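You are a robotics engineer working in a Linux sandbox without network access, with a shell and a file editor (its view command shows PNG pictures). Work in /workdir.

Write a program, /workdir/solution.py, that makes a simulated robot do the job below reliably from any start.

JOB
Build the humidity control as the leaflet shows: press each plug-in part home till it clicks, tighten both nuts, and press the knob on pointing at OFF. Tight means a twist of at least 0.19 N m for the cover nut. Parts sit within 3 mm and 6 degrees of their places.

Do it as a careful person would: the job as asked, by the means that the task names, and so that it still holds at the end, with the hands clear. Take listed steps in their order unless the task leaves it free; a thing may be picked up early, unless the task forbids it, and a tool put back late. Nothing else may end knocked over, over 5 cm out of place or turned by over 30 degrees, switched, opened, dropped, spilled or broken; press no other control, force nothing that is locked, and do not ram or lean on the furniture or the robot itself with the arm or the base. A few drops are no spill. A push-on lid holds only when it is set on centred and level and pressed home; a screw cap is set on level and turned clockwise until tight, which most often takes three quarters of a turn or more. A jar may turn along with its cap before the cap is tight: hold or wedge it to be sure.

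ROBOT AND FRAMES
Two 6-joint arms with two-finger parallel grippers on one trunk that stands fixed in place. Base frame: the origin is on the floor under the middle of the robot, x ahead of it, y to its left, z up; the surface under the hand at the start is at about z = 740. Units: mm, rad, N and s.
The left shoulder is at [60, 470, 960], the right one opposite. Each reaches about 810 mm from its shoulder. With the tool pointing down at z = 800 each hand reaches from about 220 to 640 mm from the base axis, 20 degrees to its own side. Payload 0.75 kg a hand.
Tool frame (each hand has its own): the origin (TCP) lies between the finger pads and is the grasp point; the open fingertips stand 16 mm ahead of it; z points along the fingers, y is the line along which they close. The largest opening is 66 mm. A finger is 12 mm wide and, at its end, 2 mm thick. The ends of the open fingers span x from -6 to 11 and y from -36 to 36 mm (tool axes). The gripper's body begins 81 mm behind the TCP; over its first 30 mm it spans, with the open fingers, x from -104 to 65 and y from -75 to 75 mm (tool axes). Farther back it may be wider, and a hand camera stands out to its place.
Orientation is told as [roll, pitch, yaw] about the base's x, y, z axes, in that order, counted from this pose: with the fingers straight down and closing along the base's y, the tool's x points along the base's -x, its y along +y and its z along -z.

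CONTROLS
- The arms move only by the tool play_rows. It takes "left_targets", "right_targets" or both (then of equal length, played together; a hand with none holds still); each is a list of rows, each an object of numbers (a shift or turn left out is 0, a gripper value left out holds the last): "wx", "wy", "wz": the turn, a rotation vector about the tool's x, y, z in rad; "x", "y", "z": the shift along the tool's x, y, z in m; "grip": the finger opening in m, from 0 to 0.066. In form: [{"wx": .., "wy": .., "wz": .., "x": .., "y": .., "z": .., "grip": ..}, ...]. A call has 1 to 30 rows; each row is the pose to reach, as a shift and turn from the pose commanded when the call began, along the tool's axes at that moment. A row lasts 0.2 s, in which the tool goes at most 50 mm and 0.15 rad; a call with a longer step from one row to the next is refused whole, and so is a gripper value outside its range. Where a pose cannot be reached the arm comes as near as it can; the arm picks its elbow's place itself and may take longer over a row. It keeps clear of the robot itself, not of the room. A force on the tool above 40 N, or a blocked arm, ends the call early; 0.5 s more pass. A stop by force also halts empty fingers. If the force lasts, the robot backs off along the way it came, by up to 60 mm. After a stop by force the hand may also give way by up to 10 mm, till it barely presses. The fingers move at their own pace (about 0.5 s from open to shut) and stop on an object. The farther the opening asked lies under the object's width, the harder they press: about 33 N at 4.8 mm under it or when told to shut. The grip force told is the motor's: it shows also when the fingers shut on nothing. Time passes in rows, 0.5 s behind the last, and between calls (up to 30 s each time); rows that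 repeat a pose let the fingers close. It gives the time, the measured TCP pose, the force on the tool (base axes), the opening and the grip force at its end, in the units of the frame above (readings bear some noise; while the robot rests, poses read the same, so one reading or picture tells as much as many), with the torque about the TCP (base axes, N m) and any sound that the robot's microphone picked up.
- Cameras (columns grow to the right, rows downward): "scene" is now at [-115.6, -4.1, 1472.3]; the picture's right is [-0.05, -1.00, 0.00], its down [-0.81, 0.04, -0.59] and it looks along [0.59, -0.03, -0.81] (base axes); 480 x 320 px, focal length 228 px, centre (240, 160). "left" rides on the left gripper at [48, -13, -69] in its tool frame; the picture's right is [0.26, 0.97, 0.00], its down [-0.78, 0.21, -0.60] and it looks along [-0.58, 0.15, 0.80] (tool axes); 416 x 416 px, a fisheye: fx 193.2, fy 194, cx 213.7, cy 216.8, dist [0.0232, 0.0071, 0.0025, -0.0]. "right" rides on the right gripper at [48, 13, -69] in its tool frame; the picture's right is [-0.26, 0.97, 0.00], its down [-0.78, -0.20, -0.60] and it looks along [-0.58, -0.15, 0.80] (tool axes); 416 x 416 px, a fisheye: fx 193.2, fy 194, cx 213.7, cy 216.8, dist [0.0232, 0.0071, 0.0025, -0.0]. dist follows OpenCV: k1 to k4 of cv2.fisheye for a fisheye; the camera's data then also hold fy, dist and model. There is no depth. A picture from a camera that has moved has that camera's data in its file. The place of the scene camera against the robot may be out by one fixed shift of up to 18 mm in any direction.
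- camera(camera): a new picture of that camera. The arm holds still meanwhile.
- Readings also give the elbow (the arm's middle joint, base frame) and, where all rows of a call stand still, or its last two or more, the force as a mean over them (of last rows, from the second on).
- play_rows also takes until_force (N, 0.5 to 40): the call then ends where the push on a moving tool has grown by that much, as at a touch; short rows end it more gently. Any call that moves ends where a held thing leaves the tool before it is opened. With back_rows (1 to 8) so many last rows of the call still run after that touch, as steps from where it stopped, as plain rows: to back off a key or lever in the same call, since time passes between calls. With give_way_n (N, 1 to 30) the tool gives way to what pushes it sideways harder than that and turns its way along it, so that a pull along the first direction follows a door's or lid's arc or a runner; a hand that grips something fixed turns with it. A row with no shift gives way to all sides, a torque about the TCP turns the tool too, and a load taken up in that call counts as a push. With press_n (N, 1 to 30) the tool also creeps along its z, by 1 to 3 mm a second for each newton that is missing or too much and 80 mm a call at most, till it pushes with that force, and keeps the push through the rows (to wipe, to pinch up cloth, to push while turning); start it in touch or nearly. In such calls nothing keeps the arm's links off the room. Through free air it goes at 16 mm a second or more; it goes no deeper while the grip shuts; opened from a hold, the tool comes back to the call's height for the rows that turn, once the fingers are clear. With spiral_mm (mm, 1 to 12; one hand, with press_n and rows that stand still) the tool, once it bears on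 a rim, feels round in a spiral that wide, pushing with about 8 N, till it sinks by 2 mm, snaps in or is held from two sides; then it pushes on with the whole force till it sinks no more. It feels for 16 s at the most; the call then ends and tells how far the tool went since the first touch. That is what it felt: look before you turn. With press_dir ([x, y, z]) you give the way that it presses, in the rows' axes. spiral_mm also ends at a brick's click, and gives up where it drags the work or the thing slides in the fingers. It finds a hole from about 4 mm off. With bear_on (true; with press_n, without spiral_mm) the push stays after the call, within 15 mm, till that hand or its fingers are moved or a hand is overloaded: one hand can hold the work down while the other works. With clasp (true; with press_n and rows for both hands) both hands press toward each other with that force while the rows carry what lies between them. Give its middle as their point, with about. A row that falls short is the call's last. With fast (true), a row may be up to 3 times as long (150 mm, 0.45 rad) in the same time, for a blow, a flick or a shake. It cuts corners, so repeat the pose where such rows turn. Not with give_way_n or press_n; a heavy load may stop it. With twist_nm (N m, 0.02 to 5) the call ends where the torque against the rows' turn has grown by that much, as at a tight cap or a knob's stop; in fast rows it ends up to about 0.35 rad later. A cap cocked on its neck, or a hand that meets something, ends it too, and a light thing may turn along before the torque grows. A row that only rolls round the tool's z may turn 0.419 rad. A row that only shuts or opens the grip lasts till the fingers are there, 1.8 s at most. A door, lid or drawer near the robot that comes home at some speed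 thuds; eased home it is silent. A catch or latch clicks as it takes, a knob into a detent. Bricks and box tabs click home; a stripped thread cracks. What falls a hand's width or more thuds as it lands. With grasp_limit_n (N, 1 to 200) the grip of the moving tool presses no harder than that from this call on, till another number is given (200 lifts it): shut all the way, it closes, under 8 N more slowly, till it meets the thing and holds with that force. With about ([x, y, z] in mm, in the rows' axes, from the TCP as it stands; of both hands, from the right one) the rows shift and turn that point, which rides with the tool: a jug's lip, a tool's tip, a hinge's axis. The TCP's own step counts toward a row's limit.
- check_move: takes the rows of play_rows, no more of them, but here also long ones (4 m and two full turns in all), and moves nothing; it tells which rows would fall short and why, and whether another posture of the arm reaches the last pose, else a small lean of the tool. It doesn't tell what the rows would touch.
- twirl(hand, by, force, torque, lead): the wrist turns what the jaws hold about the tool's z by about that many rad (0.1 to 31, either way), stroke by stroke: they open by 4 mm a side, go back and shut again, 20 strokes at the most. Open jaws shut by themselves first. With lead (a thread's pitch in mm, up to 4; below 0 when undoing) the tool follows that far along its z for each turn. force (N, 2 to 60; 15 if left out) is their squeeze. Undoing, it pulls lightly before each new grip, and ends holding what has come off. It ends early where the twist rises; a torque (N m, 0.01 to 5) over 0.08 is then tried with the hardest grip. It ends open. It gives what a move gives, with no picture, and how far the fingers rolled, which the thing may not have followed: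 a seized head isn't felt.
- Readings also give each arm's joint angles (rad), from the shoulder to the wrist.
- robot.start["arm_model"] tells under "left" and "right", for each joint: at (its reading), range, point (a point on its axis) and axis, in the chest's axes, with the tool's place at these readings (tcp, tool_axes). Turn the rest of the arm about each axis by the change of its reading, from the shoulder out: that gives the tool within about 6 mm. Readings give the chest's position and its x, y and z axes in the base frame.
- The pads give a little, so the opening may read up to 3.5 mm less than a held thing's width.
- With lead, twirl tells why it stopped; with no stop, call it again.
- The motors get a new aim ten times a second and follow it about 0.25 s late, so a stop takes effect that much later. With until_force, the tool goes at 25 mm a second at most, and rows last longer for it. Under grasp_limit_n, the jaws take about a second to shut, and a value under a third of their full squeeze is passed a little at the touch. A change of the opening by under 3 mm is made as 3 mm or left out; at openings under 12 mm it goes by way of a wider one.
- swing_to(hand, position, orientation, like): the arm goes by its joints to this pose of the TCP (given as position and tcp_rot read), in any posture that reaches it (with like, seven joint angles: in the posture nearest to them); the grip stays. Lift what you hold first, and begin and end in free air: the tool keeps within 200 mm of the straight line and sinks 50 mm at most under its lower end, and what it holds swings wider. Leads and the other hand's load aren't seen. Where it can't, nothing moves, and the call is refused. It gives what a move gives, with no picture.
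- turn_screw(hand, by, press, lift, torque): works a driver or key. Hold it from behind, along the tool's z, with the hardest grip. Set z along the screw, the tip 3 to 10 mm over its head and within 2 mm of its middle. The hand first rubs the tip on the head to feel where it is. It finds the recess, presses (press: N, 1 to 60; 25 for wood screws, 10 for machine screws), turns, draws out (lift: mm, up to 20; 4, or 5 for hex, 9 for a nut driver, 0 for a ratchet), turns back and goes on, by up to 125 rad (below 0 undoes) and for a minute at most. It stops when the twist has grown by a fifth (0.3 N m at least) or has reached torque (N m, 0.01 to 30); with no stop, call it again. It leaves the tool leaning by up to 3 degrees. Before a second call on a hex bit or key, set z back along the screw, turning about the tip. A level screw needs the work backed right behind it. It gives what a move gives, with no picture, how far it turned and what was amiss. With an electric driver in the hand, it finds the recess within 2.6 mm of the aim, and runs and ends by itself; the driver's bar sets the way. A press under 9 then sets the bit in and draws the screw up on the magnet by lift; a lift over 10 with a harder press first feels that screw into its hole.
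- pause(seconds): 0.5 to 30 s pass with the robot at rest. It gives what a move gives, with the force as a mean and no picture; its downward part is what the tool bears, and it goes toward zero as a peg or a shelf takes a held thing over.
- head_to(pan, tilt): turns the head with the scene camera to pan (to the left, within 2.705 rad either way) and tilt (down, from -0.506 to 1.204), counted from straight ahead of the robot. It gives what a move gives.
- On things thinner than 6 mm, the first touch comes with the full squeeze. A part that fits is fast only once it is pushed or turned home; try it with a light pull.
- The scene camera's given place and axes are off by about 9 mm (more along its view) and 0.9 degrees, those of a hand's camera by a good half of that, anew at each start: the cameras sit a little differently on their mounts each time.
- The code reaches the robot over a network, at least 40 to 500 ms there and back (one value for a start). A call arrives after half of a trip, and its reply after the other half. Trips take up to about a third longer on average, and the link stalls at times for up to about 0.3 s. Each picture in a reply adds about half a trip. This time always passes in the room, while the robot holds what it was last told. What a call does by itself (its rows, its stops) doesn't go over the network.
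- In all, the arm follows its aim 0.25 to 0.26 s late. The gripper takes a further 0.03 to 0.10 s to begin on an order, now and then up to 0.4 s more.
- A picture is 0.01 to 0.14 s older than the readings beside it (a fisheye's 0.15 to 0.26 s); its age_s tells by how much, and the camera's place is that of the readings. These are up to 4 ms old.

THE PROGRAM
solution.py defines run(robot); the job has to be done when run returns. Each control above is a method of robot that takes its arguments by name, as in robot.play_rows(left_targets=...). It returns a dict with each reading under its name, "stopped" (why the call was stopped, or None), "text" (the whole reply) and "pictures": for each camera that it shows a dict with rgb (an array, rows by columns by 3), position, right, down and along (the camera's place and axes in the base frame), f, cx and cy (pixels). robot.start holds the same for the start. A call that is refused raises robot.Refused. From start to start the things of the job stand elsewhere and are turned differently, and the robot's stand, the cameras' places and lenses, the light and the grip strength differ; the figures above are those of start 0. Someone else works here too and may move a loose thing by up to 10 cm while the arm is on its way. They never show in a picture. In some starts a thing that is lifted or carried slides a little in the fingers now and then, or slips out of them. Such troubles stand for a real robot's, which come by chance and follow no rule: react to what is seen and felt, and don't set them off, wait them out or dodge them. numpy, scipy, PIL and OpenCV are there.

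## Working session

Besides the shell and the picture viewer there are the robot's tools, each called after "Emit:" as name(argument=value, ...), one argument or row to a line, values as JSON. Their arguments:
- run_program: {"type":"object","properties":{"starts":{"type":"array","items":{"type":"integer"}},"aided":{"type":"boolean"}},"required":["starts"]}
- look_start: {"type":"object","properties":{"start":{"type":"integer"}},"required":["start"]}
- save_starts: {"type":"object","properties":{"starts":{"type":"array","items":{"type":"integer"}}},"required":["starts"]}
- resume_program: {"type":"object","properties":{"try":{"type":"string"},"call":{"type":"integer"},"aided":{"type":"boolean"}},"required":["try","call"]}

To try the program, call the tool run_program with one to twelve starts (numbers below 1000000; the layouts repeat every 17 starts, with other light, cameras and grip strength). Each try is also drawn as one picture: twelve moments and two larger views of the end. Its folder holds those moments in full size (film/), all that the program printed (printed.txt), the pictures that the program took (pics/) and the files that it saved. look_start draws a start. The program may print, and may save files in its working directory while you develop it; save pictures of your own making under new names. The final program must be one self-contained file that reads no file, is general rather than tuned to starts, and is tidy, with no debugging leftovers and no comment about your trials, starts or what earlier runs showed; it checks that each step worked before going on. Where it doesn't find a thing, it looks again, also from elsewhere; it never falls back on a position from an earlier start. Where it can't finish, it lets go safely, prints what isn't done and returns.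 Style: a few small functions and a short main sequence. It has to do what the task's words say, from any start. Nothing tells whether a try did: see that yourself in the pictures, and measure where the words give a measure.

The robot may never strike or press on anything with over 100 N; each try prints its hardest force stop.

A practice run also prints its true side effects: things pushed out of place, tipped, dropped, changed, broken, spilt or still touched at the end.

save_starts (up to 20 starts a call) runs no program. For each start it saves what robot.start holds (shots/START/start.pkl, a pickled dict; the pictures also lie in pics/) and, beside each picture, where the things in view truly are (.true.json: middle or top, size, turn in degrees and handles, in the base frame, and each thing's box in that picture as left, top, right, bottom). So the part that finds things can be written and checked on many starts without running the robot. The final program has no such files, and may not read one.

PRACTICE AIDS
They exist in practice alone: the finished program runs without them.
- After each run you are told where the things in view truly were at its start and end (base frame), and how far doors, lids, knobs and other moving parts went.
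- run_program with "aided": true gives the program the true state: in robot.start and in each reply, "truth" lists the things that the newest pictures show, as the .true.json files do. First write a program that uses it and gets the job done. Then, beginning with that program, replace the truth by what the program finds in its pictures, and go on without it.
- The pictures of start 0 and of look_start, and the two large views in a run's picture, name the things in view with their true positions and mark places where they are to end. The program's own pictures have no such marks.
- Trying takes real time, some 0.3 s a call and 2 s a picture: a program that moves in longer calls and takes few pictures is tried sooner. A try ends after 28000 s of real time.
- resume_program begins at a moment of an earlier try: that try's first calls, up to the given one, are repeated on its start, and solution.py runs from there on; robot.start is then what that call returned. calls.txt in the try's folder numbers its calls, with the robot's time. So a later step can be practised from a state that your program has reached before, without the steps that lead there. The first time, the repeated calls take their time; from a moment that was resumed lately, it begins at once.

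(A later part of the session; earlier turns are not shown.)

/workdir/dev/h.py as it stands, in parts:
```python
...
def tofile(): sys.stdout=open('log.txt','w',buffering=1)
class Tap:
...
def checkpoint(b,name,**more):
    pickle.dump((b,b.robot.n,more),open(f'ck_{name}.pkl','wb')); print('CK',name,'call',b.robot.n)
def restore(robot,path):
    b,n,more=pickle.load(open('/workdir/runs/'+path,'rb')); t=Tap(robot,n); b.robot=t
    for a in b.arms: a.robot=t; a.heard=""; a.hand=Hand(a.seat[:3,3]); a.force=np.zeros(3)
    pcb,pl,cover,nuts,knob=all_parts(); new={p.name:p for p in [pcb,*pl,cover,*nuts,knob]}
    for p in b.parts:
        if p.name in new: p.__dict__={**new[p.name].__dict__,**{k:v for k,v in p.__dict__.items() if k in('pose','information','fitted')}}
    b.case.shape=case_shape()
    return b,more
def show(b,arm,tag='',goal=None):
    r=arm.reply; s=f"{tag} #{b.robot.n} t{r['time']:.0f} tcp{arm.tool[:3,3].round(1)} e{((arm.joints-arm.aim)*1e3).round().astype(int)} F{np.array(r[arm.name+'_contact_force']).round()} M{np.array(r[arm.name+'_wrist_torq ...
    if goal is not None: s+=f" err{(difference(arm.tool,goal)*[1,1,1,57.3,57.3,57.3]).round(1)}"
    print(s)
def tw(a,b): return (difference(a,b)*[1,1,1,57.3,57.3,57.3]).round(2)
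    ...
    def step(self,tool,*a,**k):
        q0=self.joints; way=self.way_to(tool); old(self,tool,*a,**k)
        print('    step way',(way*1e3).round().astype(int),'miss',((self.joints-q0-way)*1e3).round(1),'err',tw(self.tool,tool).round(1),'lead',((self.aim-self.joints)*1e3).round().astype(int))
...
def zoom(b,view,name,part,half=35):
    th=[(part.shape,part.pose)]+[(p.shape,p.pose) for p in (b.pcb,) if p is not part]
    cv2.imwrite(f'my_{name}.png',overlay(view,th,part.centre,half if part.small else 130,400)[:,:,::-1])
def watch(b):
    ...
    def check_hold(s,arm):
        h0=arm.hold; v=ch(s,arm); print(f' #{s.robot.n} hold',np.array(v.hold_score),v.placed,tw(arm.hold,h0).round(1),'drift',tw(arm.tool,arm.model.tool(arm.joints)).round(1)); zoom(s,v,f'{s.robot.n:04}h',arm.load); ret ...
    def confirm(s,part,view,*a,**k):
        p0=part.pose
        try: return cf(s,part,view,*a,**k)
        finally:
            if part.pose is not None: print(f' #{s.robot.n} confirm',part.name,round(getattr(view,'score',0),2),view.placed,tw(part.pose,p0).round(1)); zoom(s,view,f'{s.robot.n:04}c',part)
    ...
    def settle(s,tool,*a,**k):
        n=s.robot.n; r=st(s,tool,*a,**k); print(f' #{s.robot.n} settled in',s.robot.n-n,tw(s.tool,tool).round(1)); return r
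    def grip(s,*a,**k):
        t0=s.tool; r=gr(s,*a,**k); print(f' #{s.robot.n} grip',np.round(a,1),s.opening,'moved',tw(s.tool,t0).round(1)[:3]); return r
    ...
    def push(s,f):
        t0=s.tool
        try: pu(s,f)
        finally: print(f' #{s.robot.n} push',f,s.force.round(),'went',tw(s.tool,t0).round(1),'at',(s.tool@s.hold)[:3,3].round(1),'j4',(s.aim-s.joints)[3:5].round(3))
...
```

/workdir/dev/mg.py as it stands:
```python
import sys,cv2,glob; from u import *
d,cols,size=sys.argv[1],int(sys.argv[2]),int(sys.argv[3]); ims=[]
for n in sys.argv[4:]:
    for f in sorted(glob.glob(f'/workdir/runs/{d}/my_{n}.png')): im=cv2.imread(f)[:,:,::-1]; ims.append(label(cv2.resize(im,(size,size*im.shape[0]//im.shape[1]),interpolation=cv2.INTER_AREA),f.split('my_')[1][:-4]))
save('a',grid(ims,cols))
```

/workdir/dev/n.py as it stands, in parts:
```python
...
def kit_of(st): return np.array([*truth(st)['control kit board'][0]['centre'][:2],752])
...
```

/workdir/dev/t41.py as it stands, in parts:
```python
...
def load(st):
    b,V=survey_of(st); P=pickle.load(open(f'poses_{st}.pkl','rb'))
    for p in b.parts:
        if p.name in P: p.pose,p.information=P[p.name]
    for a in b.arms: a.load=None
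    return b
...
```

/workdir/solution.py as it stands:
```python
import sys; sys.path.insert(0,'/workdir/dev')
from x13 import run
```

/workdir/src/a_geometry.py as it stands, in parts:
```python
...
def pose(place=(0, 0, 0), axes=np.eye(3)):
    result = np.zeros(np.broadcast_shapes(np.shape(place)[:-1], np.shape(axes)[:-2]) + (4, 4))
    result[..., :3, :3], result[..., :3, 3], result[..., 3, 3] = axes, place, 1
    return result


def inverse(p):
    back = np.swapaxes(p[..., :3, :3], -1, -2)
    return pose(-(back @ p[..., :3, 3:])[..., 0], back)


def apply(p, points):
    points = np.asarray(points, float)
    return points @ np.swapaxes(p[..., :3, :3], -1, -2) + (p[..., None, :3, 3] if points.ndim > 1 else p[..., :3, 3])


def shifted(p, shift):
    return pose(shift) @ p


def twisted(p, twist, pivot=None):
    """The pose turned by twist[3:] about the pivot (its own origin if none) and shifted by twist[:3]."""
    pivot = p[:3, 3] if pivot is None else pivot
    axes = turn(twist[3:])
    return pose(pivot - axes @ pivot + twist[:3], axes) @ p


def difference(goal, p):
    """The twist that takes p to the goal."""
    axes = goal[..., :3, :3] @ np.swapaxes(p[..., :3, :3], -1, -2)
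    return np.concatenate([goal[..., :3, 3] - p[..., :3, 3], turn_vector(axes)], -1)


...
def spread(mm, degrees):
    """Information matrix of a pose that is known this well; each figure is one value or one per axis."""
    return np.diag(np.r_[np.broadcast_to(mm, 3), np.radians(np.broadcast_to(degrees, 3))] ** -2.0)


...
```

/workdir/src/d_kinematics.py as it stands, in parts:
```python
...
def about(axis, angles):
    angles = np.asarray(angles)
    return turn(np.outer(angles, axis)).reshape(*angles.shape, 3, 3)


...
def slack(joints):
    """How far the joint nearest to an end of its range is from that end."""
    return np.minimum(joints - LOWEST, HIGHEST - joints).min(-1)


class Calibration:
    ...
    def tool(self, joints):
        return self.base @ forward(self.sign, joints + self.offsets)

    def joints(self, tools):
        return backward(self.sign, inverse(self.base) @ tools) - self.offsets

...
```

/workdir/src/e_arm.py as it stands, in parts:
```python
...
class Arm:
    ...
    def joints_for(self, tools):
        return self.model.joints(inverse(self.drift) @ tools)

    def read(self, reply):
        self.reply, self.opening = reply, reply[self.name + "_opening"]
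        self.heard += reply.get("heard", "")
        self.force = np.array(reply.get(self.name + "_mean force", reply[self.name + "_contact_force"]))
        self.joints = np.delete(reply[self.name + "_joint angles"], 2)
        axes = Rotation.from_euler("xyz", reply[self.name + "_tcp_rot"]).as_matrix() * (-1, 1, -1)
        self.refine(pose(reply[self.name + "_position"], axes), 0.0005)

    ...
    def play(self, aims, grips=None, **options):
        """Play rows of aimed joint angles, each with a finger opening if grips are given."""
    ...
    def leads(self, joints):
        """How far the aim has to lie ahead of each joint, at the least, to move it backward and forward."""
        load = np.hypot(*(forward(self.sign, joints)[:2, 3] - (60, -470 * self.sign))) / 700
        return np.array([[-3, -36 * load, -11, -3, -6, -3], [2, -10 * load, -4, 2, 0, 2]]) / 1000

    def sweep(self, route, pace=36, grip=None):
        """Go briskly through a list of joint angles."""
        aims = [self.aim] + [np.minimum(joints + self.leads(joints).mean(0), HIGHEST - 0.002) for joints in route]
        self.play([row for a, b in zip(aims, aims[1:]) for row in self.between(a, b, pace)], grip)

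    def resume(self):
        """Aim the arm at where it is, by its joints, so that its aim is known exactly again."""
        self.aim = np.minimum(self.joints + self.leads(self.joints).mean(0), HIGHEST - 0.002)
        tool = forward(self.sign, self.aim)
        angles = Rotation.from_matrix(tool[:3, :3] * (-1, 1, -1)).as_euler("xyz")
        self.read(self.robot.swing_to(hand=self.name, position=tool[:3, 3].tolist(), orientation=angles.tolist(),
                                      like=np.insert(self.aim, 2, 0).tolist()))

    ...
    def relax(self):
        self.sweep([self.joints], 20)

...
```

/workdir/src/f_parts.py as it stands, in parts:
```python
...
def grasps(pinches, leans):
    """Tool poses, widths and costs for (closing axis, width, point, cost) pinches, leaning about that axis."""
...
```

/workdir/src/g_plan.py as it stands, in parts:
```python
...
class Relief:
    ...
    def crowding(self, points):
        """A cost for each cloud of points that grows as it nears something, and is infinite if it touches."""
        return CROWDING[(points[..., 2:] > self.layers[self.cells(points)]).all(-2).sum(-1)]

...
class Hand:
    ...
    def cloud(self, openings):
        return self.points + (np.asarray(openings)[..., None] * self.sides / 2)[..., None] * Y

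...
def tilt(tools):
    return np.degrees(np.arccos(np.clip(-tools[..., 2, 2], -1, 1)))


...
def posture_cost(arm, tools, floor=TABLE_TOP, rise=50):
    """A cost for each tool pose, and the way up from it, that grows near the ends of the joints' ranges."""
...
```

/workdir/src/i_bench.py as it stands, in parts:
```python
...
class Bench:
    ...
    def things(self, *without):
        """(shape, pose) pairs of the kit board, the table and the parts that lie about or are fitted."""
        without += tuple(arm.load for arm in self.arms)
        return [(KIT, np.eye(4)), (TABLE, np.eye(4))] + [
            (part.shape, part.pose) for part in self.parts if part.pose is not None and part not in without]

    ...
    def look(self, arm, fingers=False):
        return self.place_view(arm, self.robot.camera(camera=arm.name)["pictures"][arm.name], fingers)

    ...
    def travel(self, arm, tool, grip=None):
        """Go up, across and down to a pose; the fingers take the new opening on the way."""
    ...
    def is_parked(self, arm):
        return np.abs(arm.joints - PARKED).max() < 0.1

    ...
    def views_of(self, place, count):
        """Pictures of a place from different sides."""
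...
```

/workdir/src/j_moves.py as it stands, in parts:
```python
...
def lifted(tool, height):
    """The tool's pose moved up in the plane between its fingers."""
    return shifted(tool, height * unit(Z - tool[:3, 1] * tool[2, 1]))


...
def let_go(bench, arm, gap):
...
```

View /workdir/v/a.png

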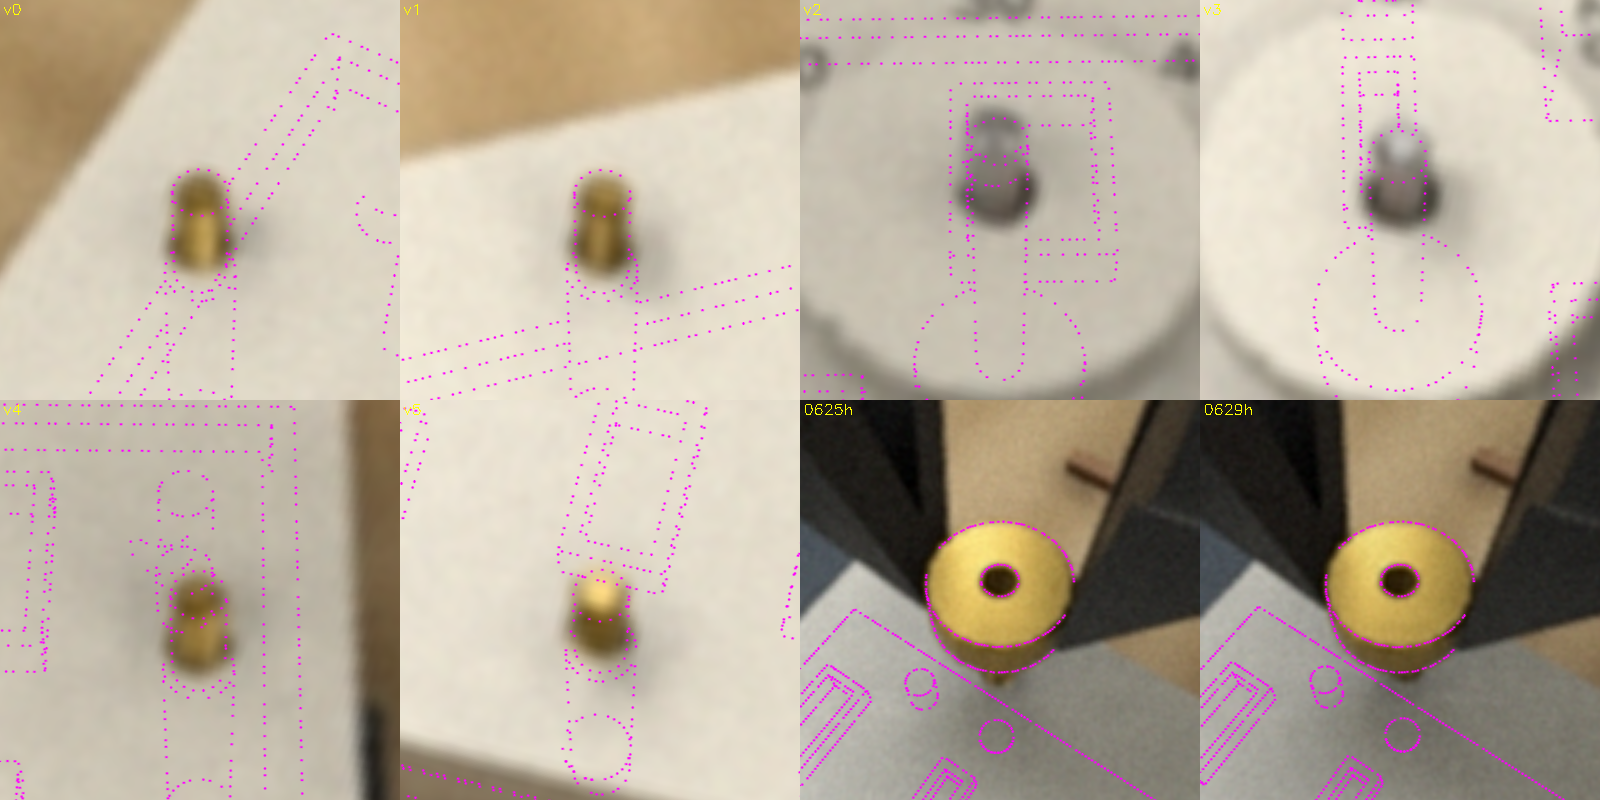

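```bash
cd /workdir; cat > dev/x14.py <<'EOF'
from h import *
def run(robot):
    tofile(); b,m=restore(robot,'026_start13/ck_nutover.pkl'); watch(b); arm=b.arms[0]; p=arm.load
    seat=shifted(m['place'],-13*Z)
    for h in(14,11,8,5,2):
        arm.step(shifted(seat,h*Z)@inverse(arm.hold),2); print('H',h,tw(arm.tool@arm.hold,seat),arm.force)
    arm.push(4); b.check_hold(arm); print(tw(arm.tool@arm.hold,seat)); checkpoint(b,'on',seat=seat)
    arm.relax()
    for k in range(8):
        r=b.robot.twirl(hand='left',by=3.14,force=15,lead=1.0); arm.read(r); print(r['text'][:400].replace('\n',' | ') if k==0 else '',tw(arm.tool@arm.hold,seat),arm.opening)
        arm.load=None; v=b.look(arm); p.pose=shifted(seat,6*Z) if k==0 else p.pose
        f=Fit([v],[(p.shape,p.pose)],b.things(p),spread((.3,.3,3),.3),12,p.centre,1.5); p.pose=f.pose; print('NUT',k,round(f.score,2),tw(f.pose,seat)); zoom(b,v,f'n{k}',p)
    checkpoint(b,'tw',seat=seat)
EOF
sed -i 's/from x[0-9]* import/from x14 import/' solution.py
```

```text
(no output)
```

Emit:
resume_program(
  try="026_start13",
  call=629,
)

```text
start 13: the program ran to its end; ended at 1231 s after 24 calls; force stops 0; side effects: none; picture: runs/027_start13/film.png
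truly, at the start (base frame, mm): circuit board middle [540.0, 295.0, 796.0], turned -90.0 degrees; control cover middle [547.0, -241.0, 783.0], turned 93.0 degrees; plug-in relay middle [296.0, 361.0, 756.0], turned -180.0 degrees; plug-in relay middle [325.0, 274.0, 763.0], turned 114.0 degrees; purple fuse middle [405.0, 180.0, 756.0], turned -110.0 degrees; red fuse middle [340.0, 121.0, 756.0], turned 169.0 degrees; humidity sensor middle [382.0, 61.0, 759.0], turned -163.0 degrees; green terminal plug middle [300.0, -150.0, 754.0], turned -65.0 degrees; orange terminal plug middle [324.0, -16.0, 758.0], turned -48.0 degrees; blue terminal plug middle [348.0, -242.0, 758.0], turned 19.0 degrees; grey terminal plug middle [312.0, -82.0, 758.0], turned 128.0 degrees; cover nut middle [413.0, -313.0, 758.0], turned 94.0 degrees; cover nut middle [327.0, -310.0, 758.0], turned 58.0 degrees; control knob middle [388.0, 12.0, 762.0], turned -21.0 degrees; control kit board middle [470.0, 40.0, 750.0], turned -90.0 degrees; control case middle [515.0, 40.0, 787.0], turned -90.0 degrees
truly, at the end (base frame, mm): circuit board middle [516.0, 40.0, 800.0], turned -90.0 degrees; control cover middle [516.0, 39.0, 791.0], turned -90.0 degrees; cover nut middle [516.0, 125.0, 821.0], turned -169.0 degrees; cover nut middle [327.0, -310.0, 758.0], turned 58.0 degrees; control knob middle [388.0, 12.0, 762.0], turned -21.0 degrees; control case middle [516.0, 39.0, 787.0], turned -90.0 degrees; control kit board middle [470.0, 40.0, 750.0], turned -90.0 degrees; humidity control leaflet middle [799.0, 59.0, 873.0], turned -79.0 degrees
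```

```bash
cd /workdir/runs/027_start13; cat log.txt | grep -v settled| cut -c1-400 | head -60; tail -3 printed.txt; cd ../../dev; python mg.py 027_start13 4 400 n0 n1 n2 n3 n4 n5 n6 n7
```

```text
H 14 [ 0.28 -0.27 11.86 -0.01  0.09 -0.04] [-2.3  2.   0.4]
H 11 [ 1.61 -0.9  10.95 -0.23 -0.22 -0.12] [ 1.6 -1.6  1. ]
H 8 [-0.41  1.24  6.69  0.27  0.43 -0.08] [-1.2  0.6  1. ]
H 5 [-0.28  1.12  3.08  0.32  0.49 -0.09] [-10.5   6.3   0.6]
H 2 [-0.2   1.04  2.63  0.33  0.5  -0.09] [-11.    8.5   4.9]
 #635 push 4 [-12.   9.   4.] went [ 0.1 -0.   0.   0.  -0.  -0. ] at [45.2 87.2 62.7] j4 [ 0.   -0.01]
 #636 hold [0.69 0.7 ] True [-0.9  0.3  0.3 -0.2 -1.   0. ] drift [-0.2 -0.   0.4 -0.1 -0.   0. ]
[-1.09  1.87  3.23  1.36  1.18 -0.06]
CK on call 636
   #638  {'fingers rolled': 3.142, 'strokes': 2} [0.88, -0.32, 0.09]
time: 1052.7 | left_position: [513.6, 122.4, 837.9] | left_tcp_rot: [-0.07, -0.038, -1.277] | left_contact_force: [8.5, -5.3, -0.9] | left_mean force: [8.04, -5.91, 0.32] | left_wrist_torque: [0.11, 0.08, 0.02] | left_opening: 35.6 | left_gripper_force: 0.1 | left_joint angles: [0.627, 0.946, 0.0, 0.792, 0.079, 1.415, -0.667] | left_elbow: [285.0, 307.0, 1086.9] | right_position: [247.5, -469.5, 1
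NUT 0 0.65 [ 0.34 -0.42  2.67 -0.03  0.05 -0.02]
   #640  {'fingers rolled': 3.142, 'strokes': 3} [0.43, -0.06, -0.17]
 [ 3.31  0.75  2.79  2.22 -0.92 79.7 ] 55.9
NUT 1 0.64 [ 0.24 -0.24  3.31 -0.06  0.11 -0.03]
   #642  {'fingers rolled': 3.142, 'strokes': 5} [0.02, -0.01, 0.14]
 [ 2.91 -0.69  1.02  2.19 -0.9  82.55] 65.9
NUT 2 0.68 [ 0.28 -0.45  3.09 -0.09  0.11 -0.02]
   #644 the force on the tool changed by as much as was asked {'fingers rolled': 1.326, 'strokes': 2} None
 [ 5.76 -0.27 42.53  2.33 -0.81 78.14] 65.9
NUT 3 0.74 [-0.25 -0.58  2.28 -0.07 -0.12 -0.02]
   #646 the jaws are shut, and hold nothing {'fingers rolled': 0.0, 'strokes': 0} [-0.06, -0.13, -0.03]
 [ 4.76  0.47 36.66  2.39 -0.52 77.88] 0.0
NUT 4 0.75 [-0.49 -0.6   2.29 -0.03 -0.26 -0.02]
   #648 the jaws are shut, and hold nothing {'fingers rolled': 0.0, 'strokes': 0} [0.11, 0.01, -0.02]
 [ 5.02  0.3  37.26  2.32 -0.49 77.89] 0.0
NUT 5 0.75 [-0.54 -0.69  1.97  0.02 -0.39 -0.02]
   #650 the jaws are shut, and hold nothing {'fingers rolled': 0.0, 'strokes': 0} [0.03, 0.12, 0.09]
 [ 4.75  0.34 37.36  2.32 -0.49 77.88] 0.0
NUT 6 0.73 [-0.59 -0.69  1.97  0.09 -0.56 -0.01]
   #652 the jaws are shut, and hold nothing {'fingers rolled': 0.0, 'strokes': 0} [0.08, -0.03, -0.1]
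 [ 4.84  0.25 37.95  2.26 -0.5  77.87] 0.0
NUT 7 0.74 [-0.64 -0.75  1.61  0.13 -0.69 -0.01]
CK tw call 653
```

View /workdir/v/a.png

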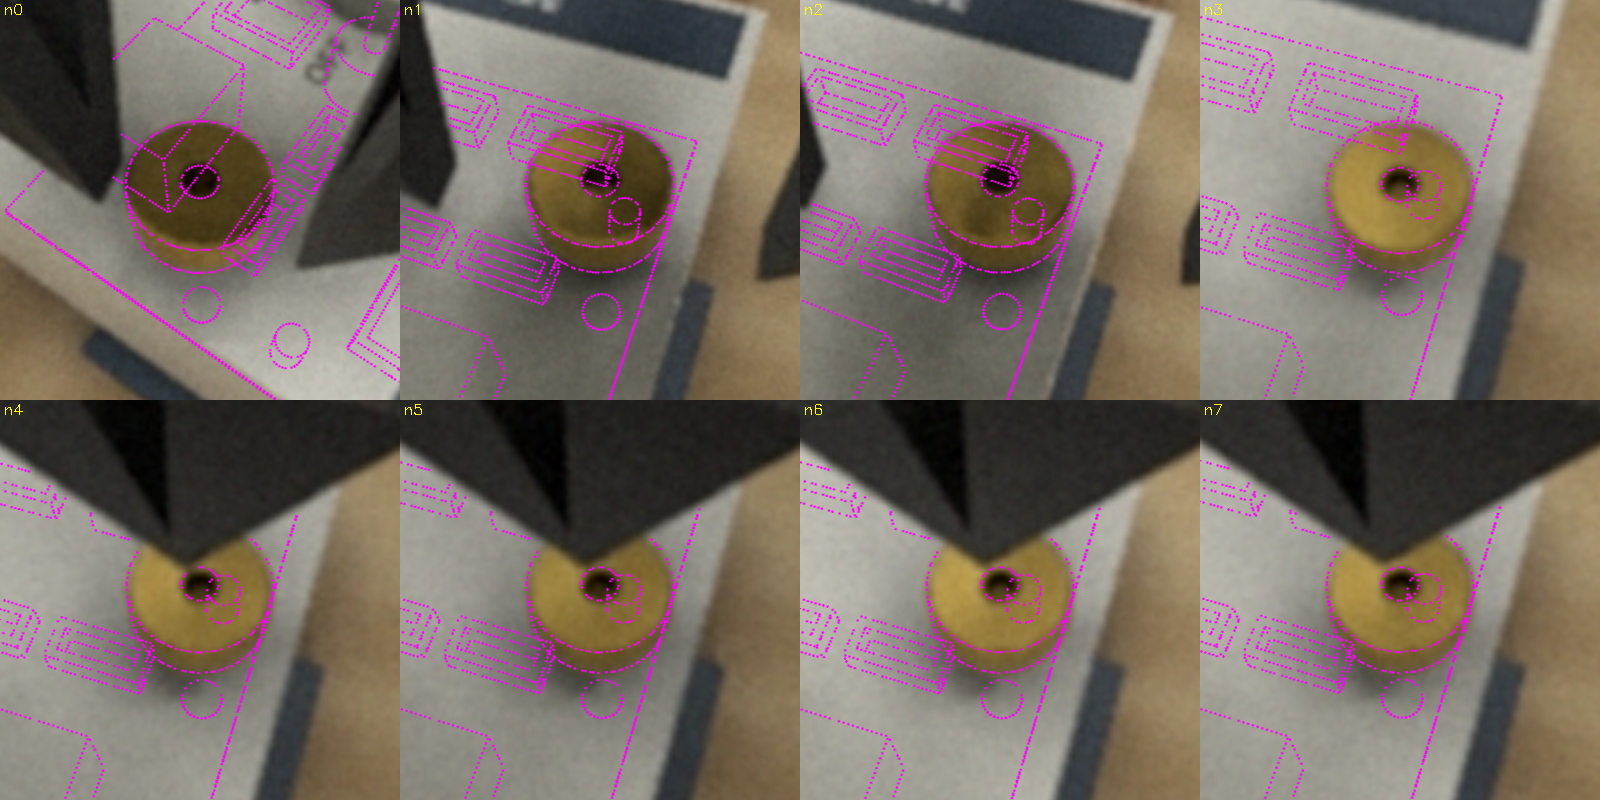

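```bash
cd /workdir; cat > dev/x15.py <<'EOF'
from h import *
def arc(arm,tool,c,a0,a1,n):
    T=np.array([twisted(tool,np.r_[0,0,0,0,0,a],c) for a in np.linspace(a0,a1,n+1)[1:]]); q=arm.joints_for(T)
    return [j+arm.leads(j).mean(0) for j in q]
def yaw(arm,tool): return np.degrees(difference(arm.tool,tool)[5]).round(1)
def run(robot):
    tofile(); b,m=restore(robot,'027_start13/ck_on.pkl'); arm=b.arms[0]; p=arm.load; seat=m['seat']; c=seat[:3,3]
    tool=shifted(seat,2*Z)@inverse(arm.hold); print(arm.joints); A=np.radians(60); a=0; total=0; stops=0
    for k in range(14):
        y0=yaw(arm,tool)
        try: arm.play(arc(arm,tool,c,a,-A,int((a+A)/0.12)+1),**({'twist_nm':0.25} if stops<2 else {}))
        except Setback: stops+=1
        total+=y0-yaw(arm,tool); show(b,arm,f'stroke {k} turned {y0-yaw(arm,tool):.0f} total {total:.0f}'); a=np.radians(yaw(arm,tool))
        if stops>=2:
            stops+=1
            if stops==3: checkpoint(b,'tight',seat=seat)
            if stops>4: break
        arm.grip(32); arm.play(arc(arm,tool,c,a,A,int((A-a)/0.14)+1)); a=A
        goal=twisted(tool,np.r_[0,0,0,0,0,a],c); print('   back',tw(arm.tool,goal)); arm.settle(goal,1.5,2); arm.grip(0)
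    arm.grip(34); arm.load=None; p.pose=seat
    for i,v in enumerate(b.views_of(c,2)): zoom(b,v,f'n{i}',p)
EOF
sed -i 's/from x[0-9]* import/from x15 import/' solution.py
```

```text
(no output)
```

Emit:
resume_program(
  try="027_start13",
  call=636,
)

```text
start 13: the program crashed; ended at 1051 s after 4 calls; force stops 0; side effects: none; picture: runs/028_start13/film.png
truly, at the start (base frame, mm): circuit board middle [540.0, 295.0, 796.0], turned -90.0 degrees; control cover middle [547.0, -241.0, 783.0], turned 93.0 degrees; plug-in relay middle [296.0, 361.0, 756.0], turned -180.0 degrees; plug-in relay middle [325.0, 274.0, 763.0], turned 114.0 degrees; purple fuse middle [405.0, 180.0, 756.0], turned -110.0 degrees; red fuse middle [340.0, 121.0, 756.0], turned 169.0 degrees; humidity sensor middle [382.0, 61.0, 759.0], turned -163.0 degrees; green terminal plug middle [300.0, -150.0, 754.0], turned -65.0 degrees; orange terminal plug middle [324.0, -16.0, 758.0], turned -48.0 degrees; blue terminal plug middle [348.0, -242.0, 758.0], turned 19.0 degrees; grey terminal plug middle [312.0, -82.0, 758.0], turned 128.0 degrees; cover nut middle [413.0, -313.0, 758.0], turned 94.0 degrees; cover nut middle [327.0, -310.0, 758.0], turned 58.0 degrees; control knob middle [388.0, 12.0, 762.0], turned -21.0 degrees; control kit board middle [470.0, 40.0, 750.0], turned -90.0 degrees; control case middle [515.0, 40.0, 787.0], turned -90.0 degrees
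truly, at the end (base frame, mm): circuit board middle [515.0, 41.0, 800.0], turned -90.0 degrees; control cover middle [515.0, 40.0, 791.0], turned -90.0 degrees; cover nut middle [515.0, 126.0, 822.0], turned 22.0 degrees; cover nut middle [327.0, -310.0, 758.0], turned 58.0 degrees; control knob middle [388.0, 12.0, 762.0], turned -21.0 degrees; control case middle [515.0, 40.0, 787.0], turned -90.0 degrees; control kit board middle [470.0, 40.0, 750.0], turned -90.0 degrees; humidity control leaflet middle [799.0, 59.0, 873.0], turned -79.0 degrees
Traceback (most recent call last):
  File "/workdir/dev/x15.py", line 18, in run
    arm.grip(32); arm.play(arc(arm,tool,c,a,A,int((A-a)/0.14)+1)); a=A
                  ~~~~~~~~^^^^^^^^^^^^^^^^^^^^^^^^^^^^^^^^^^^^^^^
  File "/workdir/src/e_arm.py", line 60, in play
    raise Setback(f"the {self.name} arm fell short")
n.Setback: the left arm fell short
```

```bash
cd /workdir/runs/028_start13; cat log.txt | grep -v settled| cut -c1-250 | head -60; tail -3 printed.txt
```

```text
[0.62 0.93 0.82 0.08 1.41 2.47]
stroke 0 turned 59 total 59 #637 t1046 tcp[48.1 89.1 84.3] e[-3 16  9  0  4 10] F[-8.  6. -3.] M[-0.12 -0.08  0.06] op22.3
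   #639  {'left hand out of reach, approached as far as the arm can': 'row 13 (row 13: joint 6 at its end (1 is at the shoulder); short by 2.0 mm and 0.157 rad)'} None
  File "/workdir/src/e_arm.py", line 60, in play
    raise Setback(f"the {self.name} arm fell short")
n.Setback: the left arm fell short
```

```bash
cd /workdir; cat >> src/j_moves.py <<'EOF'


def best_stroke(bench, nut):
    """The arm, and its tool poses round the nut, that make the easiest long clockwise stroke."""
    ways, relief, options = grasps([(Y, None, Z * 8.5, 0)], np.arange(-45, 46, 5))[0], bench.relief(nut), []
    tools = nut.pose @ pose(axes=about(-Z, np.radians(np.arange(0, 520, 6)))) @ ways[:, None]
    for arm, arc in itertools.product(bench.arms, tools):
        jumps = np.abs(np.diff(arm.model.joints(arc), axis=0)).max(1) > 0.3
        costs = posture_cost(arm, arc, rise=25) + np.r_[np.where(jumps, np.inf, 0), 0]
        costs[costs < 5] += relief.crowding(apply(arc[costs < 5], arm.hand.cloud(nut.size[0] + TAKE_GAP)))
        options += [((costs[first:first + count].mean() + 1 + 0.2 * bench.is_parked(arm)) / count, arm, arc[first:first + count])
                    for first in range(60) for count in (11, 16, 21, 26)]
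    return min(options, key=lambda option: option[0])[1:]
EOF
cat > dev/t47.py <<'EOF'
from t41 import *
for st in (0,1,2,3,4,7,15):
    b=load(st); b.cover.pose=b.case.pose@b.cover.seat; b.pcb.pose=b.case.pose@b.pcb.seat
    for p in b.plug_ins: p.pose=b.pcb.pose@p.seat
    for p in b.nuts:
        t=time.time(); p.pose=b.case.pose@p.seat; arm,arc=best_stroke(b,p); q=arm.model.joints(arc)
        print(st,kit_of(st),p.name,arm.name,tilt(arc[0]).round(),len(arc),'cam up',arc[0][2,0].round(1),'slack',slack(q).min().round(2),q[0],q[-1],round(time.time()-t,1))
EOF
cd dev; python t47.py
```

```text
0 [470.  40. 752.] left nut left 15.0 26 cam up -0.3 slack 0.35 [ 0.75  0.86  0.99 -0.28  1.23  1.44] [ 0.57  0.87  0.97  0.26  1.25 -1.51] 0.5
0 [470.  40. 752.] right nut right 25.0 21 cam up -0.4 slack 0.2 [ 0.59  1.01  0.73  0.5   1.25 -1.21] [ 0.85  1.02  0.71 -0.35  1.27  1.34] 0.4
1 [470. -10. 752.] left nut left 20.0 26 cam up -0.3 slack 0.1 [ 0.8   1.12  0.5  -0.31  1.54  1.51] [ 0.58  1.09  0.55  0.38  1.5  -1.39] 0.4
1 [470. -10. 752.] right nut right 15.0 26 cam up -0.3 slack 0.27 [ 0.57  0.95  0.8   0.34  1.35 -1.38] [ 0.75  0.95  0.8  -0.19  1.34  1.51] 0.4
2 [520. -60. 752.] left nut left 35.0 16 cam up -0.6 slack 0.03 [ 0.86  1.19  0.44 -0.52  1.2   1.08] [ 0.58  1.12  0.59  0.54  1.1  -1.06] 0.3
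2 [520. -60. 752.] right nut right 20.0 26 cam up -0.3 slack 0.12 [ 0.47  1.1   0.53  0.3   1.5  -1.47] [ 0.69  1.09  0.56 -0.4   1.48  1.43] 0.3
3 [520. -10. 752.] left nut left 25.0 16 cam up -0.4 slack 0.14 [ 0.77  1.05  0.65 -0.4   1.2   1.03] [ 0.56  1.08  0.6   0.33  1.25 -0.93] 0.3
3 [520. -10. 752.] right nut right 30.0 21 cam up -0.5 slack 0.12 [ 0.5   1.09  0.6   0.45  1.31 -1.37] [ 0.8   1.1   0.59 -0.56  1.32  1.24] 0.2
4 [470. -60. 752.] left nut left 30.0 21 cam up -0.5 slack 0.06 [ 0.94  1.16  0.47 -0.54  1.37  1.22] [ 0.63  1.09  0.61  0.46  1.27 -1.34] 0.3
4 [470. -60. 752.] right nut right 15.0 26 cam up -0.3 slack 0.35 [ 0.57  0.85  1.01  0.15  1.26 -1.47] [ 0.74  0.88  0.97 -0.39  1.31  1.48] 0.5
7 [520.  40. 752.] left nut left 20.0 21 cam up -0.3 slack 0.18 [ 0.7   1.01  0.72 -0.34  1.3   1.2 ] [ 0.49  1.04  0.65  0.32  1.36 -1.23] 0.3
7 [520.  40. 752.] right nut right 30.0 16 cam up -0.5 slack 0.12 [ 0.58  1.07  0.64  0.42  1.11 -0.98] [ 0.83  1.1   0.6  -0.48  1.15  1.08] 0.2
15 [ 520. -110.  752.] left nut right 40.0 16 cam up -0.6 slack 0.02 [ 0.53  1.2   0.44  0.68  1.21 -1.15] [ 0.85  1.06  0.72 -0.59  1.    1.16] 0.2
15 [ 520. -110.  752.] right nut right 15.0 26 cam up -0.3 slack 0.29 [ 0.39  0.93  0.85  0.31  1.37 -1.41] [ 0.56  0.94  0.83 -0.22  1.38  1.5 ] 0.4
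```

```bash
cd /workdir; cat > dev/x15.py <<'EOF'
from h import *
def yaw(arm,tool): return np.degrees(difference(arm.tool,tool)[5]).round(1)
def follow(arm,tools,**k):
    q=arm.joints_for(tools); arm.play([np.minimum(j+arm.leads(j).mean(0),HIGHEST-.002) for j in q],**k)
def run(robot):
    tofile(); b,m=restore(robot,'027_start13/ck_on.pkl'); arm=b.arms[0]; p=arm.load; seat=m['seat']; c=seat[:3,3]
    arm.relax(); let_go(b,arm,8); p.pose=shifted(seat,2*Z); p.information=spread(1,1)
    arm,arc=best_stroke(b,p); b.travel(arm,lifted(arc[0],25),34); b.confirm(p,b.look(arm)); print(tw(p.pose,seat),len(arc),tilt(arc[0]))
    arm.step(lifted(arc[0],10)); arm.step(arc[0]); total=0; stops=0
    for k in range(14):
        print('   back',tw(arm.tool,arc[0])); arm.settle(arc[0],1.5,2); arm.grip(0)
        y0=yaw(arm,arc[0])
        try: follow(arm,arc[1:] if stops<2 else arc[1:8],**({'twist_nm':0.25} if stops<2 else {}))
        except Setback: stops+=1
        a=y0-yaw(arm,arc[0]); total+=a; show(b,arm,f'stroke {k} turned {a:.0f} total {total:.0f}')
        arm.grip(34); follow(arm,arc[:max(1,int(a/6))][::-1])
        if stops>=2:
            stops+=1
            if stops==3: checkpoint(b,'tight',seat=seat)
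            if stops>4: break
    b.confirm(p,b.look(arm)); print(tw(p.pose,seat))
EOF
```

```text
(no output)
```

Emit:
resume_program(
  try="027_start13",
  call=636,
)

```text
start 13: the program crashed; ended at 1066 s after 16 calls; force stops 0; side effects: none; picture: runs/029_start13/film.png
truly, at the start (base frame, mm): circuit board middle [540.0, 295.0, 796.0], turned -90.0 degrees; control cover middle [547.0, -241.0, 783.0], turned 93.0 degrees; plug-in relay middle [296.0, 361.0, 756.0], turned -180.0 degrees; plug-in relay middle [325.0, 274.0, 763.0], turned 114.0 degrees; purple fuse middle [405.0, 180.0, 756.0], turned -110.0 degrees; red fuse middle [340.0, 121.0, 756.0], turned 169.0 degrees; humidity sensor middle [382.0, 61.0, 759.0], turned -163.0 degrees; green terminal plug middle [300.0, -150.0, 754.0], turned -65.0 degrees; orange terminal plug middle [324.0, -16.0, 758.0], turned -48.0 degrees; blue terminal plug middle [348.0, -242.0, 758.0], turned 19.0 degrees; grey terminal plug middle [312.0, -82.0, 758.0], turned 128.0 degrees; cover nut middle [413.0, -313.0, 758.0], turned 94.0 degrees; cover nut middle [327.0, -310.0, 758.0], turned 58.0 degrees; control knob middle [388.0, 12.0, 762.0], turned -21.0 degrees; control kit board middle [470.0, 40.0, 750.0], turned -90.0 degrees; control case middle [515.0, 40.0, 787.0], turned -90.0 degrees
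truly, at the end (base frame, mm): circuit board middle [515.0, 41.0, 800.0], turned -90.0 degrees; control cover middle [515.0, 40.0, 791.0], turned -90.0 degrees; cover nut middle [515.0, 126.0, 822.0], turned -69.0 degrees; cover nut middle [327.0, -310.0, 758.0], turned 58.0 degrees; control knob middle [388.0, 12.0, 762.0], turned -21.0 degrees; control case middle [515.0, 40.0, 787.0], turned -90.0 degrees; control kit board middle [470.0, 40.0, 750.0], turned -90.0 degrees; humidity control leaflet middle [799.0, 59.0, 873.0], turned -79.0 degrees
Traceback (most recent call last):
  File "/workdir/dev/x15.py", line 16, in run
    arm.grip(34); follow(arm,arc[:max(1,int(a/6))][::-1])
                  ~~~~~~^^^^^^^^^^^^^^^^^^^^^^^^^^^^^^^^^
  File "/workdir/dev/x15.py", line 4, in follow
    q=arm.joints_for(tools); arm.play([np.minimum(j+arm.leads(j).mean(0),HIGHEST-.002) for j in q],**k)
                             ~~~~~~~~^^^^^^^^^^^^^^^^^^^^^^^^^^^^^^^^^^^^^^^^^^^^^^^^^^^^^^^^^^^^^^^^^^
  File "/workdir/src/e_arm.py", line 53, in play
    self.read(self.robot.play_rows(**{self.name + "_targets": rows}, **options))
              ~~~~~~~~~~~~~~~~~~~~^^^^^^^^^^^^^^^^^^^^^^^^^^^^^^^^^^^^^^^^^^^^^
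  File "/workdir/dev/h.py", line 12, in g
    try: r=f(*a,**k)
           ~^^^^^^^^
Refused: row 1 steps farther than a row can; nothing moved
```

```bash
cd /workdir/runs/029_start13; cat log.txt | grep -v settled| cut -c1-250 | head -60; tail -3 printed.txt
```

```text
[ 1.11  0.99  2.78  0.66 -0.64 -0.35] 26 14.998671105290887
   back [ 0.23  0.34 -1.51  0.13  0.1  -0.18]
stroke 0 turned 150 total 150 #650 t1065 tcp[43.9 85.7 82.3] e[  5  12  27  -6 -17   7] F[-7.  3. -0.] M[-0.01 -0.14  0.05] op23.8
REFUSED play_rows row 1 steps farther than a row can; nothing moved
Refused: row 1 steps farther than a row can; nothing moved
```

```bash
cd /workdir; sed -i 's/def sweep(self, route, pace=36, grip=None):/def sweep(self, route, pace=36, grip=None, **options):/; s/for row in self.between(a, b, pace)\], grip)/for row in self.between(a, b, pace)], grip, **options)/' src/e_arm.py; sed -i 's/    q=arm.joints_for(tools); arm.play.*/    arm.sweep(arm.joints_for(tools),40,**k)/' dev/x15.py
```

```text
(no output)
```

Emit:
resume_program(
  try="027_start13",
  call=636,
)

```text
start 13: the program ran to its end; ended at 1263 s after 86 calls; force stops 0; side effects: none; picture: runs/030_start13/film.png
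truly, at the start (base frame, mm): circuit board middle [540.0, 295.0, 796.0], turned -90.0 degrees; control cover middle [547.0, -241.0, 783.0], turned 93.0 degrees; plug-in relay middle [296.0, 361.0, 756.0], turned -180.0 degrees; plug-in relay middle [325.0, 274.0, 763.0], turned 114.0 degrees; purple fuse middle [405.0, 180.0, 756.0], turned -110.0 degrees; red fuse middle [340.0, 121.0, 756.0], turned 169.0 degrees; humidity sensor middle [382.0, 61.0, 759.0], turned -163.0 degrees; green terminal plug middle [300.0, -150.0, 754.0], turned -65.0 degrees; orange terminal plug middle [324.0, -16.0, 758.0], turned -48.0 degrees; blue terminal plug middle [348.0, -242.0, 758.0], turned 19.0 degrees; grey terminal plug middle [312.0, -82.0, 758.0], turned 128.0 degrees; cover nut middle [413.0, -313.0, 758.0], turned 94.0 degrees; cover nut middle [327.0, -310.0, 758.0], turned 58.0 degrees; control knob middle [388.0, 12.0, 762.0], turned -21.0 degrees; control kit board middle [470.0, 40.0, 750.0], turned -90.0 degrees; control case middle [515.0, 40.0, 787.0], turned -90.0 degrees
truly, at the end (base frame, mm): circuit board middle [516.0, 39.0, 800.0], turned -90.0 degrees; control cover middle [516.0, 40.0, 791.0], turned -90.0 degrees; cover nut middle [515.0, 126.0, 817.0], turned 156.0 degrees; cover nut middle [327.0, -310.0, 758.0], turned 58.0 degrees; control knob middle [389.0, 12.0, 762.0], turned -21.0 degrees; control case middle [516.0, 40.0, 787.0], turned -90.0 degrees; control kit board middle [471.0, 40.0, 750.0], turned -90.0 degrees; humidity control leaflet middle [799.0, 59.0, 873.0], turned -79.0 degrees
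```

```bash
cd /workdir/runs/030_start13; cat log.txt | grep -v settled| cut -c1-250 | head -60; tail -3 printed.txt
```

```text
[ 0.97  1.05  2.81  0.85 -0.7   0.19] 26 14.998671105290887
   back [-0.22 -0.33 -3.38 -0.01 -0.   -0.06]
stroke 0 turned 150 total 150 #650 t1065 tcp[45.  87.1 83.2] e[ 2 18 12 -8  0  7] F[-9.  5.  0.] M[-0.11 -0.24  0.05] op23.8
   back [ 1.19  0.77  4.11 -0.47 -0.13 -0.26]
stroke 1 turned 150 total 300 #656 t1080 tcp[44.2 86.7 83.7] e[  3   9  27  -7 -14   5] F[-7.  3. -5.] M[ 0.02 -0.11  0.06] op22.3
   back [ 1.16  0.91  3.79 -0.76 -0.2  -0.28]
stroke 2 turned 150 total 450 #661 t1094 tcp[44.  85.3 83.8] e[ 4 14 19 -2 -8  4] F[-8.  4. -4.] M[-0.02 -0.2   0.04] op22.3
   back [ 1.13  1.05  3.77 -0.32 -0.01 -0.26]
stroke 3 turned 150 total 600 #666 t1109 tcp[44.4 86.3 84.2] e[  3   9  27  -5 -14   9] F[-7.  3. -4.] M[-0.02 -0.14  0.08] op23.7
   back [ 1.2   0.75  4.05 -0.73 -0.25  0.1 ]
stroke 4 turned 150 total 749 #671 t1123 tcp[44.2 86.1 83.8] e[ 3 12 22 -4 -9  2] F[-8.  4. -4.] M[ 0.01 -0.2   0.05] op23.7
   back [ 0.68  0.34  4.25 -0.47 -0.3  -0.37]
stroke 5 turned 151 total 900 #676 t1138 tcp[44.2 85.6 84.3] e[ 4 14 16 -4 -4 -3] F[-8.  4. -4.] M[-0.07 -0.28  0.08] op22.3
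   back [ 1.38  0.97  4.21 -0.47 -0.29 -0.01]
stroke 6 turned 150 total 1050 #681 t1152 tcp[44.4 86.6 83.3] e[ 3 14 20 -7 -7  5] F[-8.  4. -5.] M[-0.07 -0.16  0.06] op23.7
   back [ 1.53  0.58  3.9  -0.46 -0.28  0.01]
stroke 7 turned 150 total 1200 #686 t1166 tcp[44.4 86.6 83.4] e[ 3 14 18 -7 -5  2] F[-8.  5. -4.] M[-0.12 -0.24  0.06] op23.7
   back [ 1.55  0.77  4.02 -0.42 -0.12 -0.3 ]
stroke 8 turned 150 total 1350 #692 t1182 tcp[44.6 86.6 82.8] e[  3  14  22  -7 -11   7] F[-7.  2. -6.] M[ 0.   -0.23  0.07] op22.3
   back [ 0.54  1.09  4.46 -0.7  -0.33 -0.19]
stroke 9 turned 150 total 1500 #697 t1196 tcp[44.4 85.9 83.1] e[  3  14  21  -4 -10   9] F[-8.  3. -5.] M[ 0.   -0.11  0.06] op23.5
   back [ 0.61  0.53  4.18 -0.35 -0.2  -0.3 ]
stroke 10 turned 150 total 1649 #703 t1212 tcp[44.3 86.4 82.7] e[  5  15  18 -12  -7  12] F[-8.  4. -4.] M[-0.09 -0.13  0.04] op23.7
   back [ 1.38  0.92  3.75 -0.35 -0.16 -0.16]
stroke 11 turned 150 total 1799 #708 t1226 tcp[44.5 86.8 83.4] e[  5  14  18 -12  -6  12] F[-8.  4. -3.] M[-0.08 -0.14  0.08] op22.3
   back [ 1.4   0.7   4.15 -0.36 -0.07  0.03]
stroke 12 turned 150 total 1949 #713 t1241 tcp[44.6 86.9 83.1] e[ 2 16 17 -5 -4  4] F[-9.  4. -4.] M[-0.02 -0.14  0.06] op23.2
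   back [ 1.49  1.2   3.79 -0.48 -0.31 -0.01]
stroke 13 turned 149 total 2099 #719 t1256 tcp[44.9 87.1 82.6] e[  1  14  22  -4 -11   9] F[-8.  4. -4.] M[ 0.04 -0.18  0.11] op23.8
[-1.03 -1.08  0.19  0.29 -0.04 -1.33]
```

```bash
cd /workdir; tail -2 runs/030_start13/calls.txt; cat > dev/x16.py <<'EOF'
from h import *
from x15 import yaw,follow
def run(robot):
    tofile(); b,m=restore(robot,'027_start13/ck_on.pkl'); b.robot.n=722; arm=b.arms[0]; p=arm.load; seat=m['seat']; c=seat[:3,3]
    arm.load=None; p.pose=shifted(seat,-.5*Z); p.information=spread(1,1); arm.read(robot.start); arm.resume(); b.look(arm)
    arm,arc=best_stroke(b,p); total=0
    for k in range(4):
        arm.settle(arc[0],1.5,3); arm.grip(0); y0=yaw(arm,arc[0]); stop=False
        try: follow(arm,arc[1:],twist_nm=0.25)
        except Setback: stop=True
        a=y0-yaw(arm,arc[0]); total+=a; show(b,arm,f'stroke {k} turned {a:.0f} total {total:.0f}')
        arm.grip(34); follow(arm,arc[:max(1,int(a/6))][::-1])
        if stop: break
    checkpoint(b,'tight',seat=seat)
    arm.settle(arc[0],1.5,3); arm.grip(0)
    for i in range(1,14):
        follow(arm,arc[i:i+1]); show(b,arm,f'{i} {yaw(arm,arc[0])}')
    arm.grip(34)
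EOF
sed -i 's/from x[0-9]* import/from x16 import/' solution.py
```

```text
721 1262.8 s play_rows
722 1262.9 s camera
```

Emit:
resume_program(
  try="030_start13",
  call=722,
)

```text
start 13: the program ran to its end; ended at 1295 s after 25 calls; force stops 0; side effects: none; picture: runs/031_start13/film.png
truly, at the start (base frame, mm): circuit board middle [540.0, 295.0, 796.0], turned -90.0 degrees; control cover middle [547.0, -241.0, 783.0], turned 93.0 degrees; plug-in relay middle [296.0, 361.0, 756.0], turned -180.0 degrees; plug-in relay middle [325.0, 274.0, 763.0], turned 114.0 degrees; purple fuse middle [405.0, 180.0, 756.0], turned -110.0 degrees; red fuse middle [340.0, 121.0, 756.0], turned 169.0 degrees; humidity sensor middle [382.0, 61.0, 759.0], turned -163.0 degrees; green terminal plug middle [300.0, -150.0, 754.0], turned -65.0 degrees; orange terminal plug middle [324.0, -16.0, 758.0], turned -48.0 degrees; blue terminal plug middle [348.0, -242.0, 758.0], turned 19.0 degrees; grey terminal plug middle [312.0, -82.0, 758.0], turned 128.0 degrees; cover nut middle [413.0, -313.0, 758.0], turned 94.0 degrees; cover nut middle [327.0, -310.0, 758.0], turned 58.0 degrees; control knob middle [388.0, 12.0, 762.0], turned -21.0 degrees; control kit board middle [470.0, 40.0, 750.0], turned -90.0 degrees; control case middle [515.0, 40.0, 787.0], turned -90.0 degrees
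truly, at the end (base frame, mm): circuit board middle [515.0, 40.0, 800.0], turned -90.0 degrees; control cover middle [515.0, 40.0, 791.0], turned -90.0 degrees; cover nut middle [515.0, 126.0, 817.0], turned 23.0 degrees; cover nut middle [327.0, -310.0, 758.0], turned 58.0 degrees; control knob middle [389.0, 12.0, 762.0], turned -21.0 degrees; control case middle [515.0, 40.0, 787.0], turned -90.0 degrees; control kit board middle [471.0, 40.0, 750.0], turned -90.0 degrees; humidity control leaflet middle [799.0, 59.0, 873.0], turned -79.0 degrees
```

```bash
cd /workdir/runs/031_start13; cat log.txt | grep -v settled| cut -c1-250 | head -60; tail -3 printed.txt
```

```text
   #727 row 22 (left hand): the torque grew by the amount asked {} None
stroke 0 turned 123 total 123 #727 t1274 tcp[45.9 87.2 82.4] e[0 0 0 0 0 0] F[ 4. -2.  6.] M[ 0.06  0.17 -0.12] op22.3
CK tight call 729
1 -2.7 #734 t1285 tcp[46.7 86.7 85.4] e[-2 20 -7  3 19 52] F[ 4. -3.  2.] M[0.24 0.2  0.37] op23.7
2 -9.2 #735 t1286 tcp[46.6 86.4 85.2] e[ -1  23 -11   1  23  45] F[ 3. -3.  2.] M[0.23 0.23 0.3 ] op23.7
3 -15.8 #736 t1286 tcp[47.7 86.9 85. ] e[-2 21 -7 -2 16 35] F[ 6. -4.  0.] M[0.22 0.24 0.18] op23.5
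4 -22.6 #737 t1287 tcp[48.7 87.1 85.2] e[-3 20 -4 -5 10 23] F[ 8. -6.  0.] M[0.17 0.15 0.  ] op23.0
5 -28.4 #738 t1288 tcp[49.7 87.2 85.1] e[-4 22 -8 -6 11 25] F[ 7. -4.  1.] M[0.12 0.08 0.1 ] op22.3
6 -33.1 #739 t1289 tcp[49.5 87.1 85.1] e[-4 21 -7 -3  9 49] F[ 8. -6.  0.] M[0.14 0.12 0.35] op22.1
7 -38.1 #740 t1290 tcp[49.8 86.9 85.2] e[-5 19 -4 -1  5 65] F[ 8. -5. -0.] M[0.09 0.11 0.45] op22.3
8 -44.3 #741 t1290 tcp[50.3 86.6 85.2] e[-5 22 -9  0  8 60] F[ 7. -5.  0.] M[0.16 0.11 0.41] op22.3
9 -50.5 #742 t1291 tcp[51.2 86.  85.1] e[-5 22 -7 -4  1 61] F[ 9. -7.  0.] M[0.26 0.08 0.41] op22.8
10 -57.1 #743 t1292 tcp[51.8 85.6 85.4] e[-4 21 -5 -6 -6 51] F[12. -8. -0.] M[0.18 0.   0.35] op23.0
11 -64.5 #744 t1293 tcp[52.5 84.  86.4] e[-2 22 -9 -9 -8 31] F[ 13. -10.  -2.] M[ 0.08 -0.07  0.06] op21.0
12 -70.3 #745 t1294 tcp[52.6 82.6 86.4] e[  0  24 -14 -10  -6  37] F[ 15. -11.  -2.] M[ 0.13 -0.09  0.17] op20.3
13 -75.5 #746 t1294 tcp[52.4 81.9 87.3] e[  2  23 -14  -9  -7  51] F[ 13. -10.  -1.] M[ 0.05 -0.15  0.25] op19.9
```

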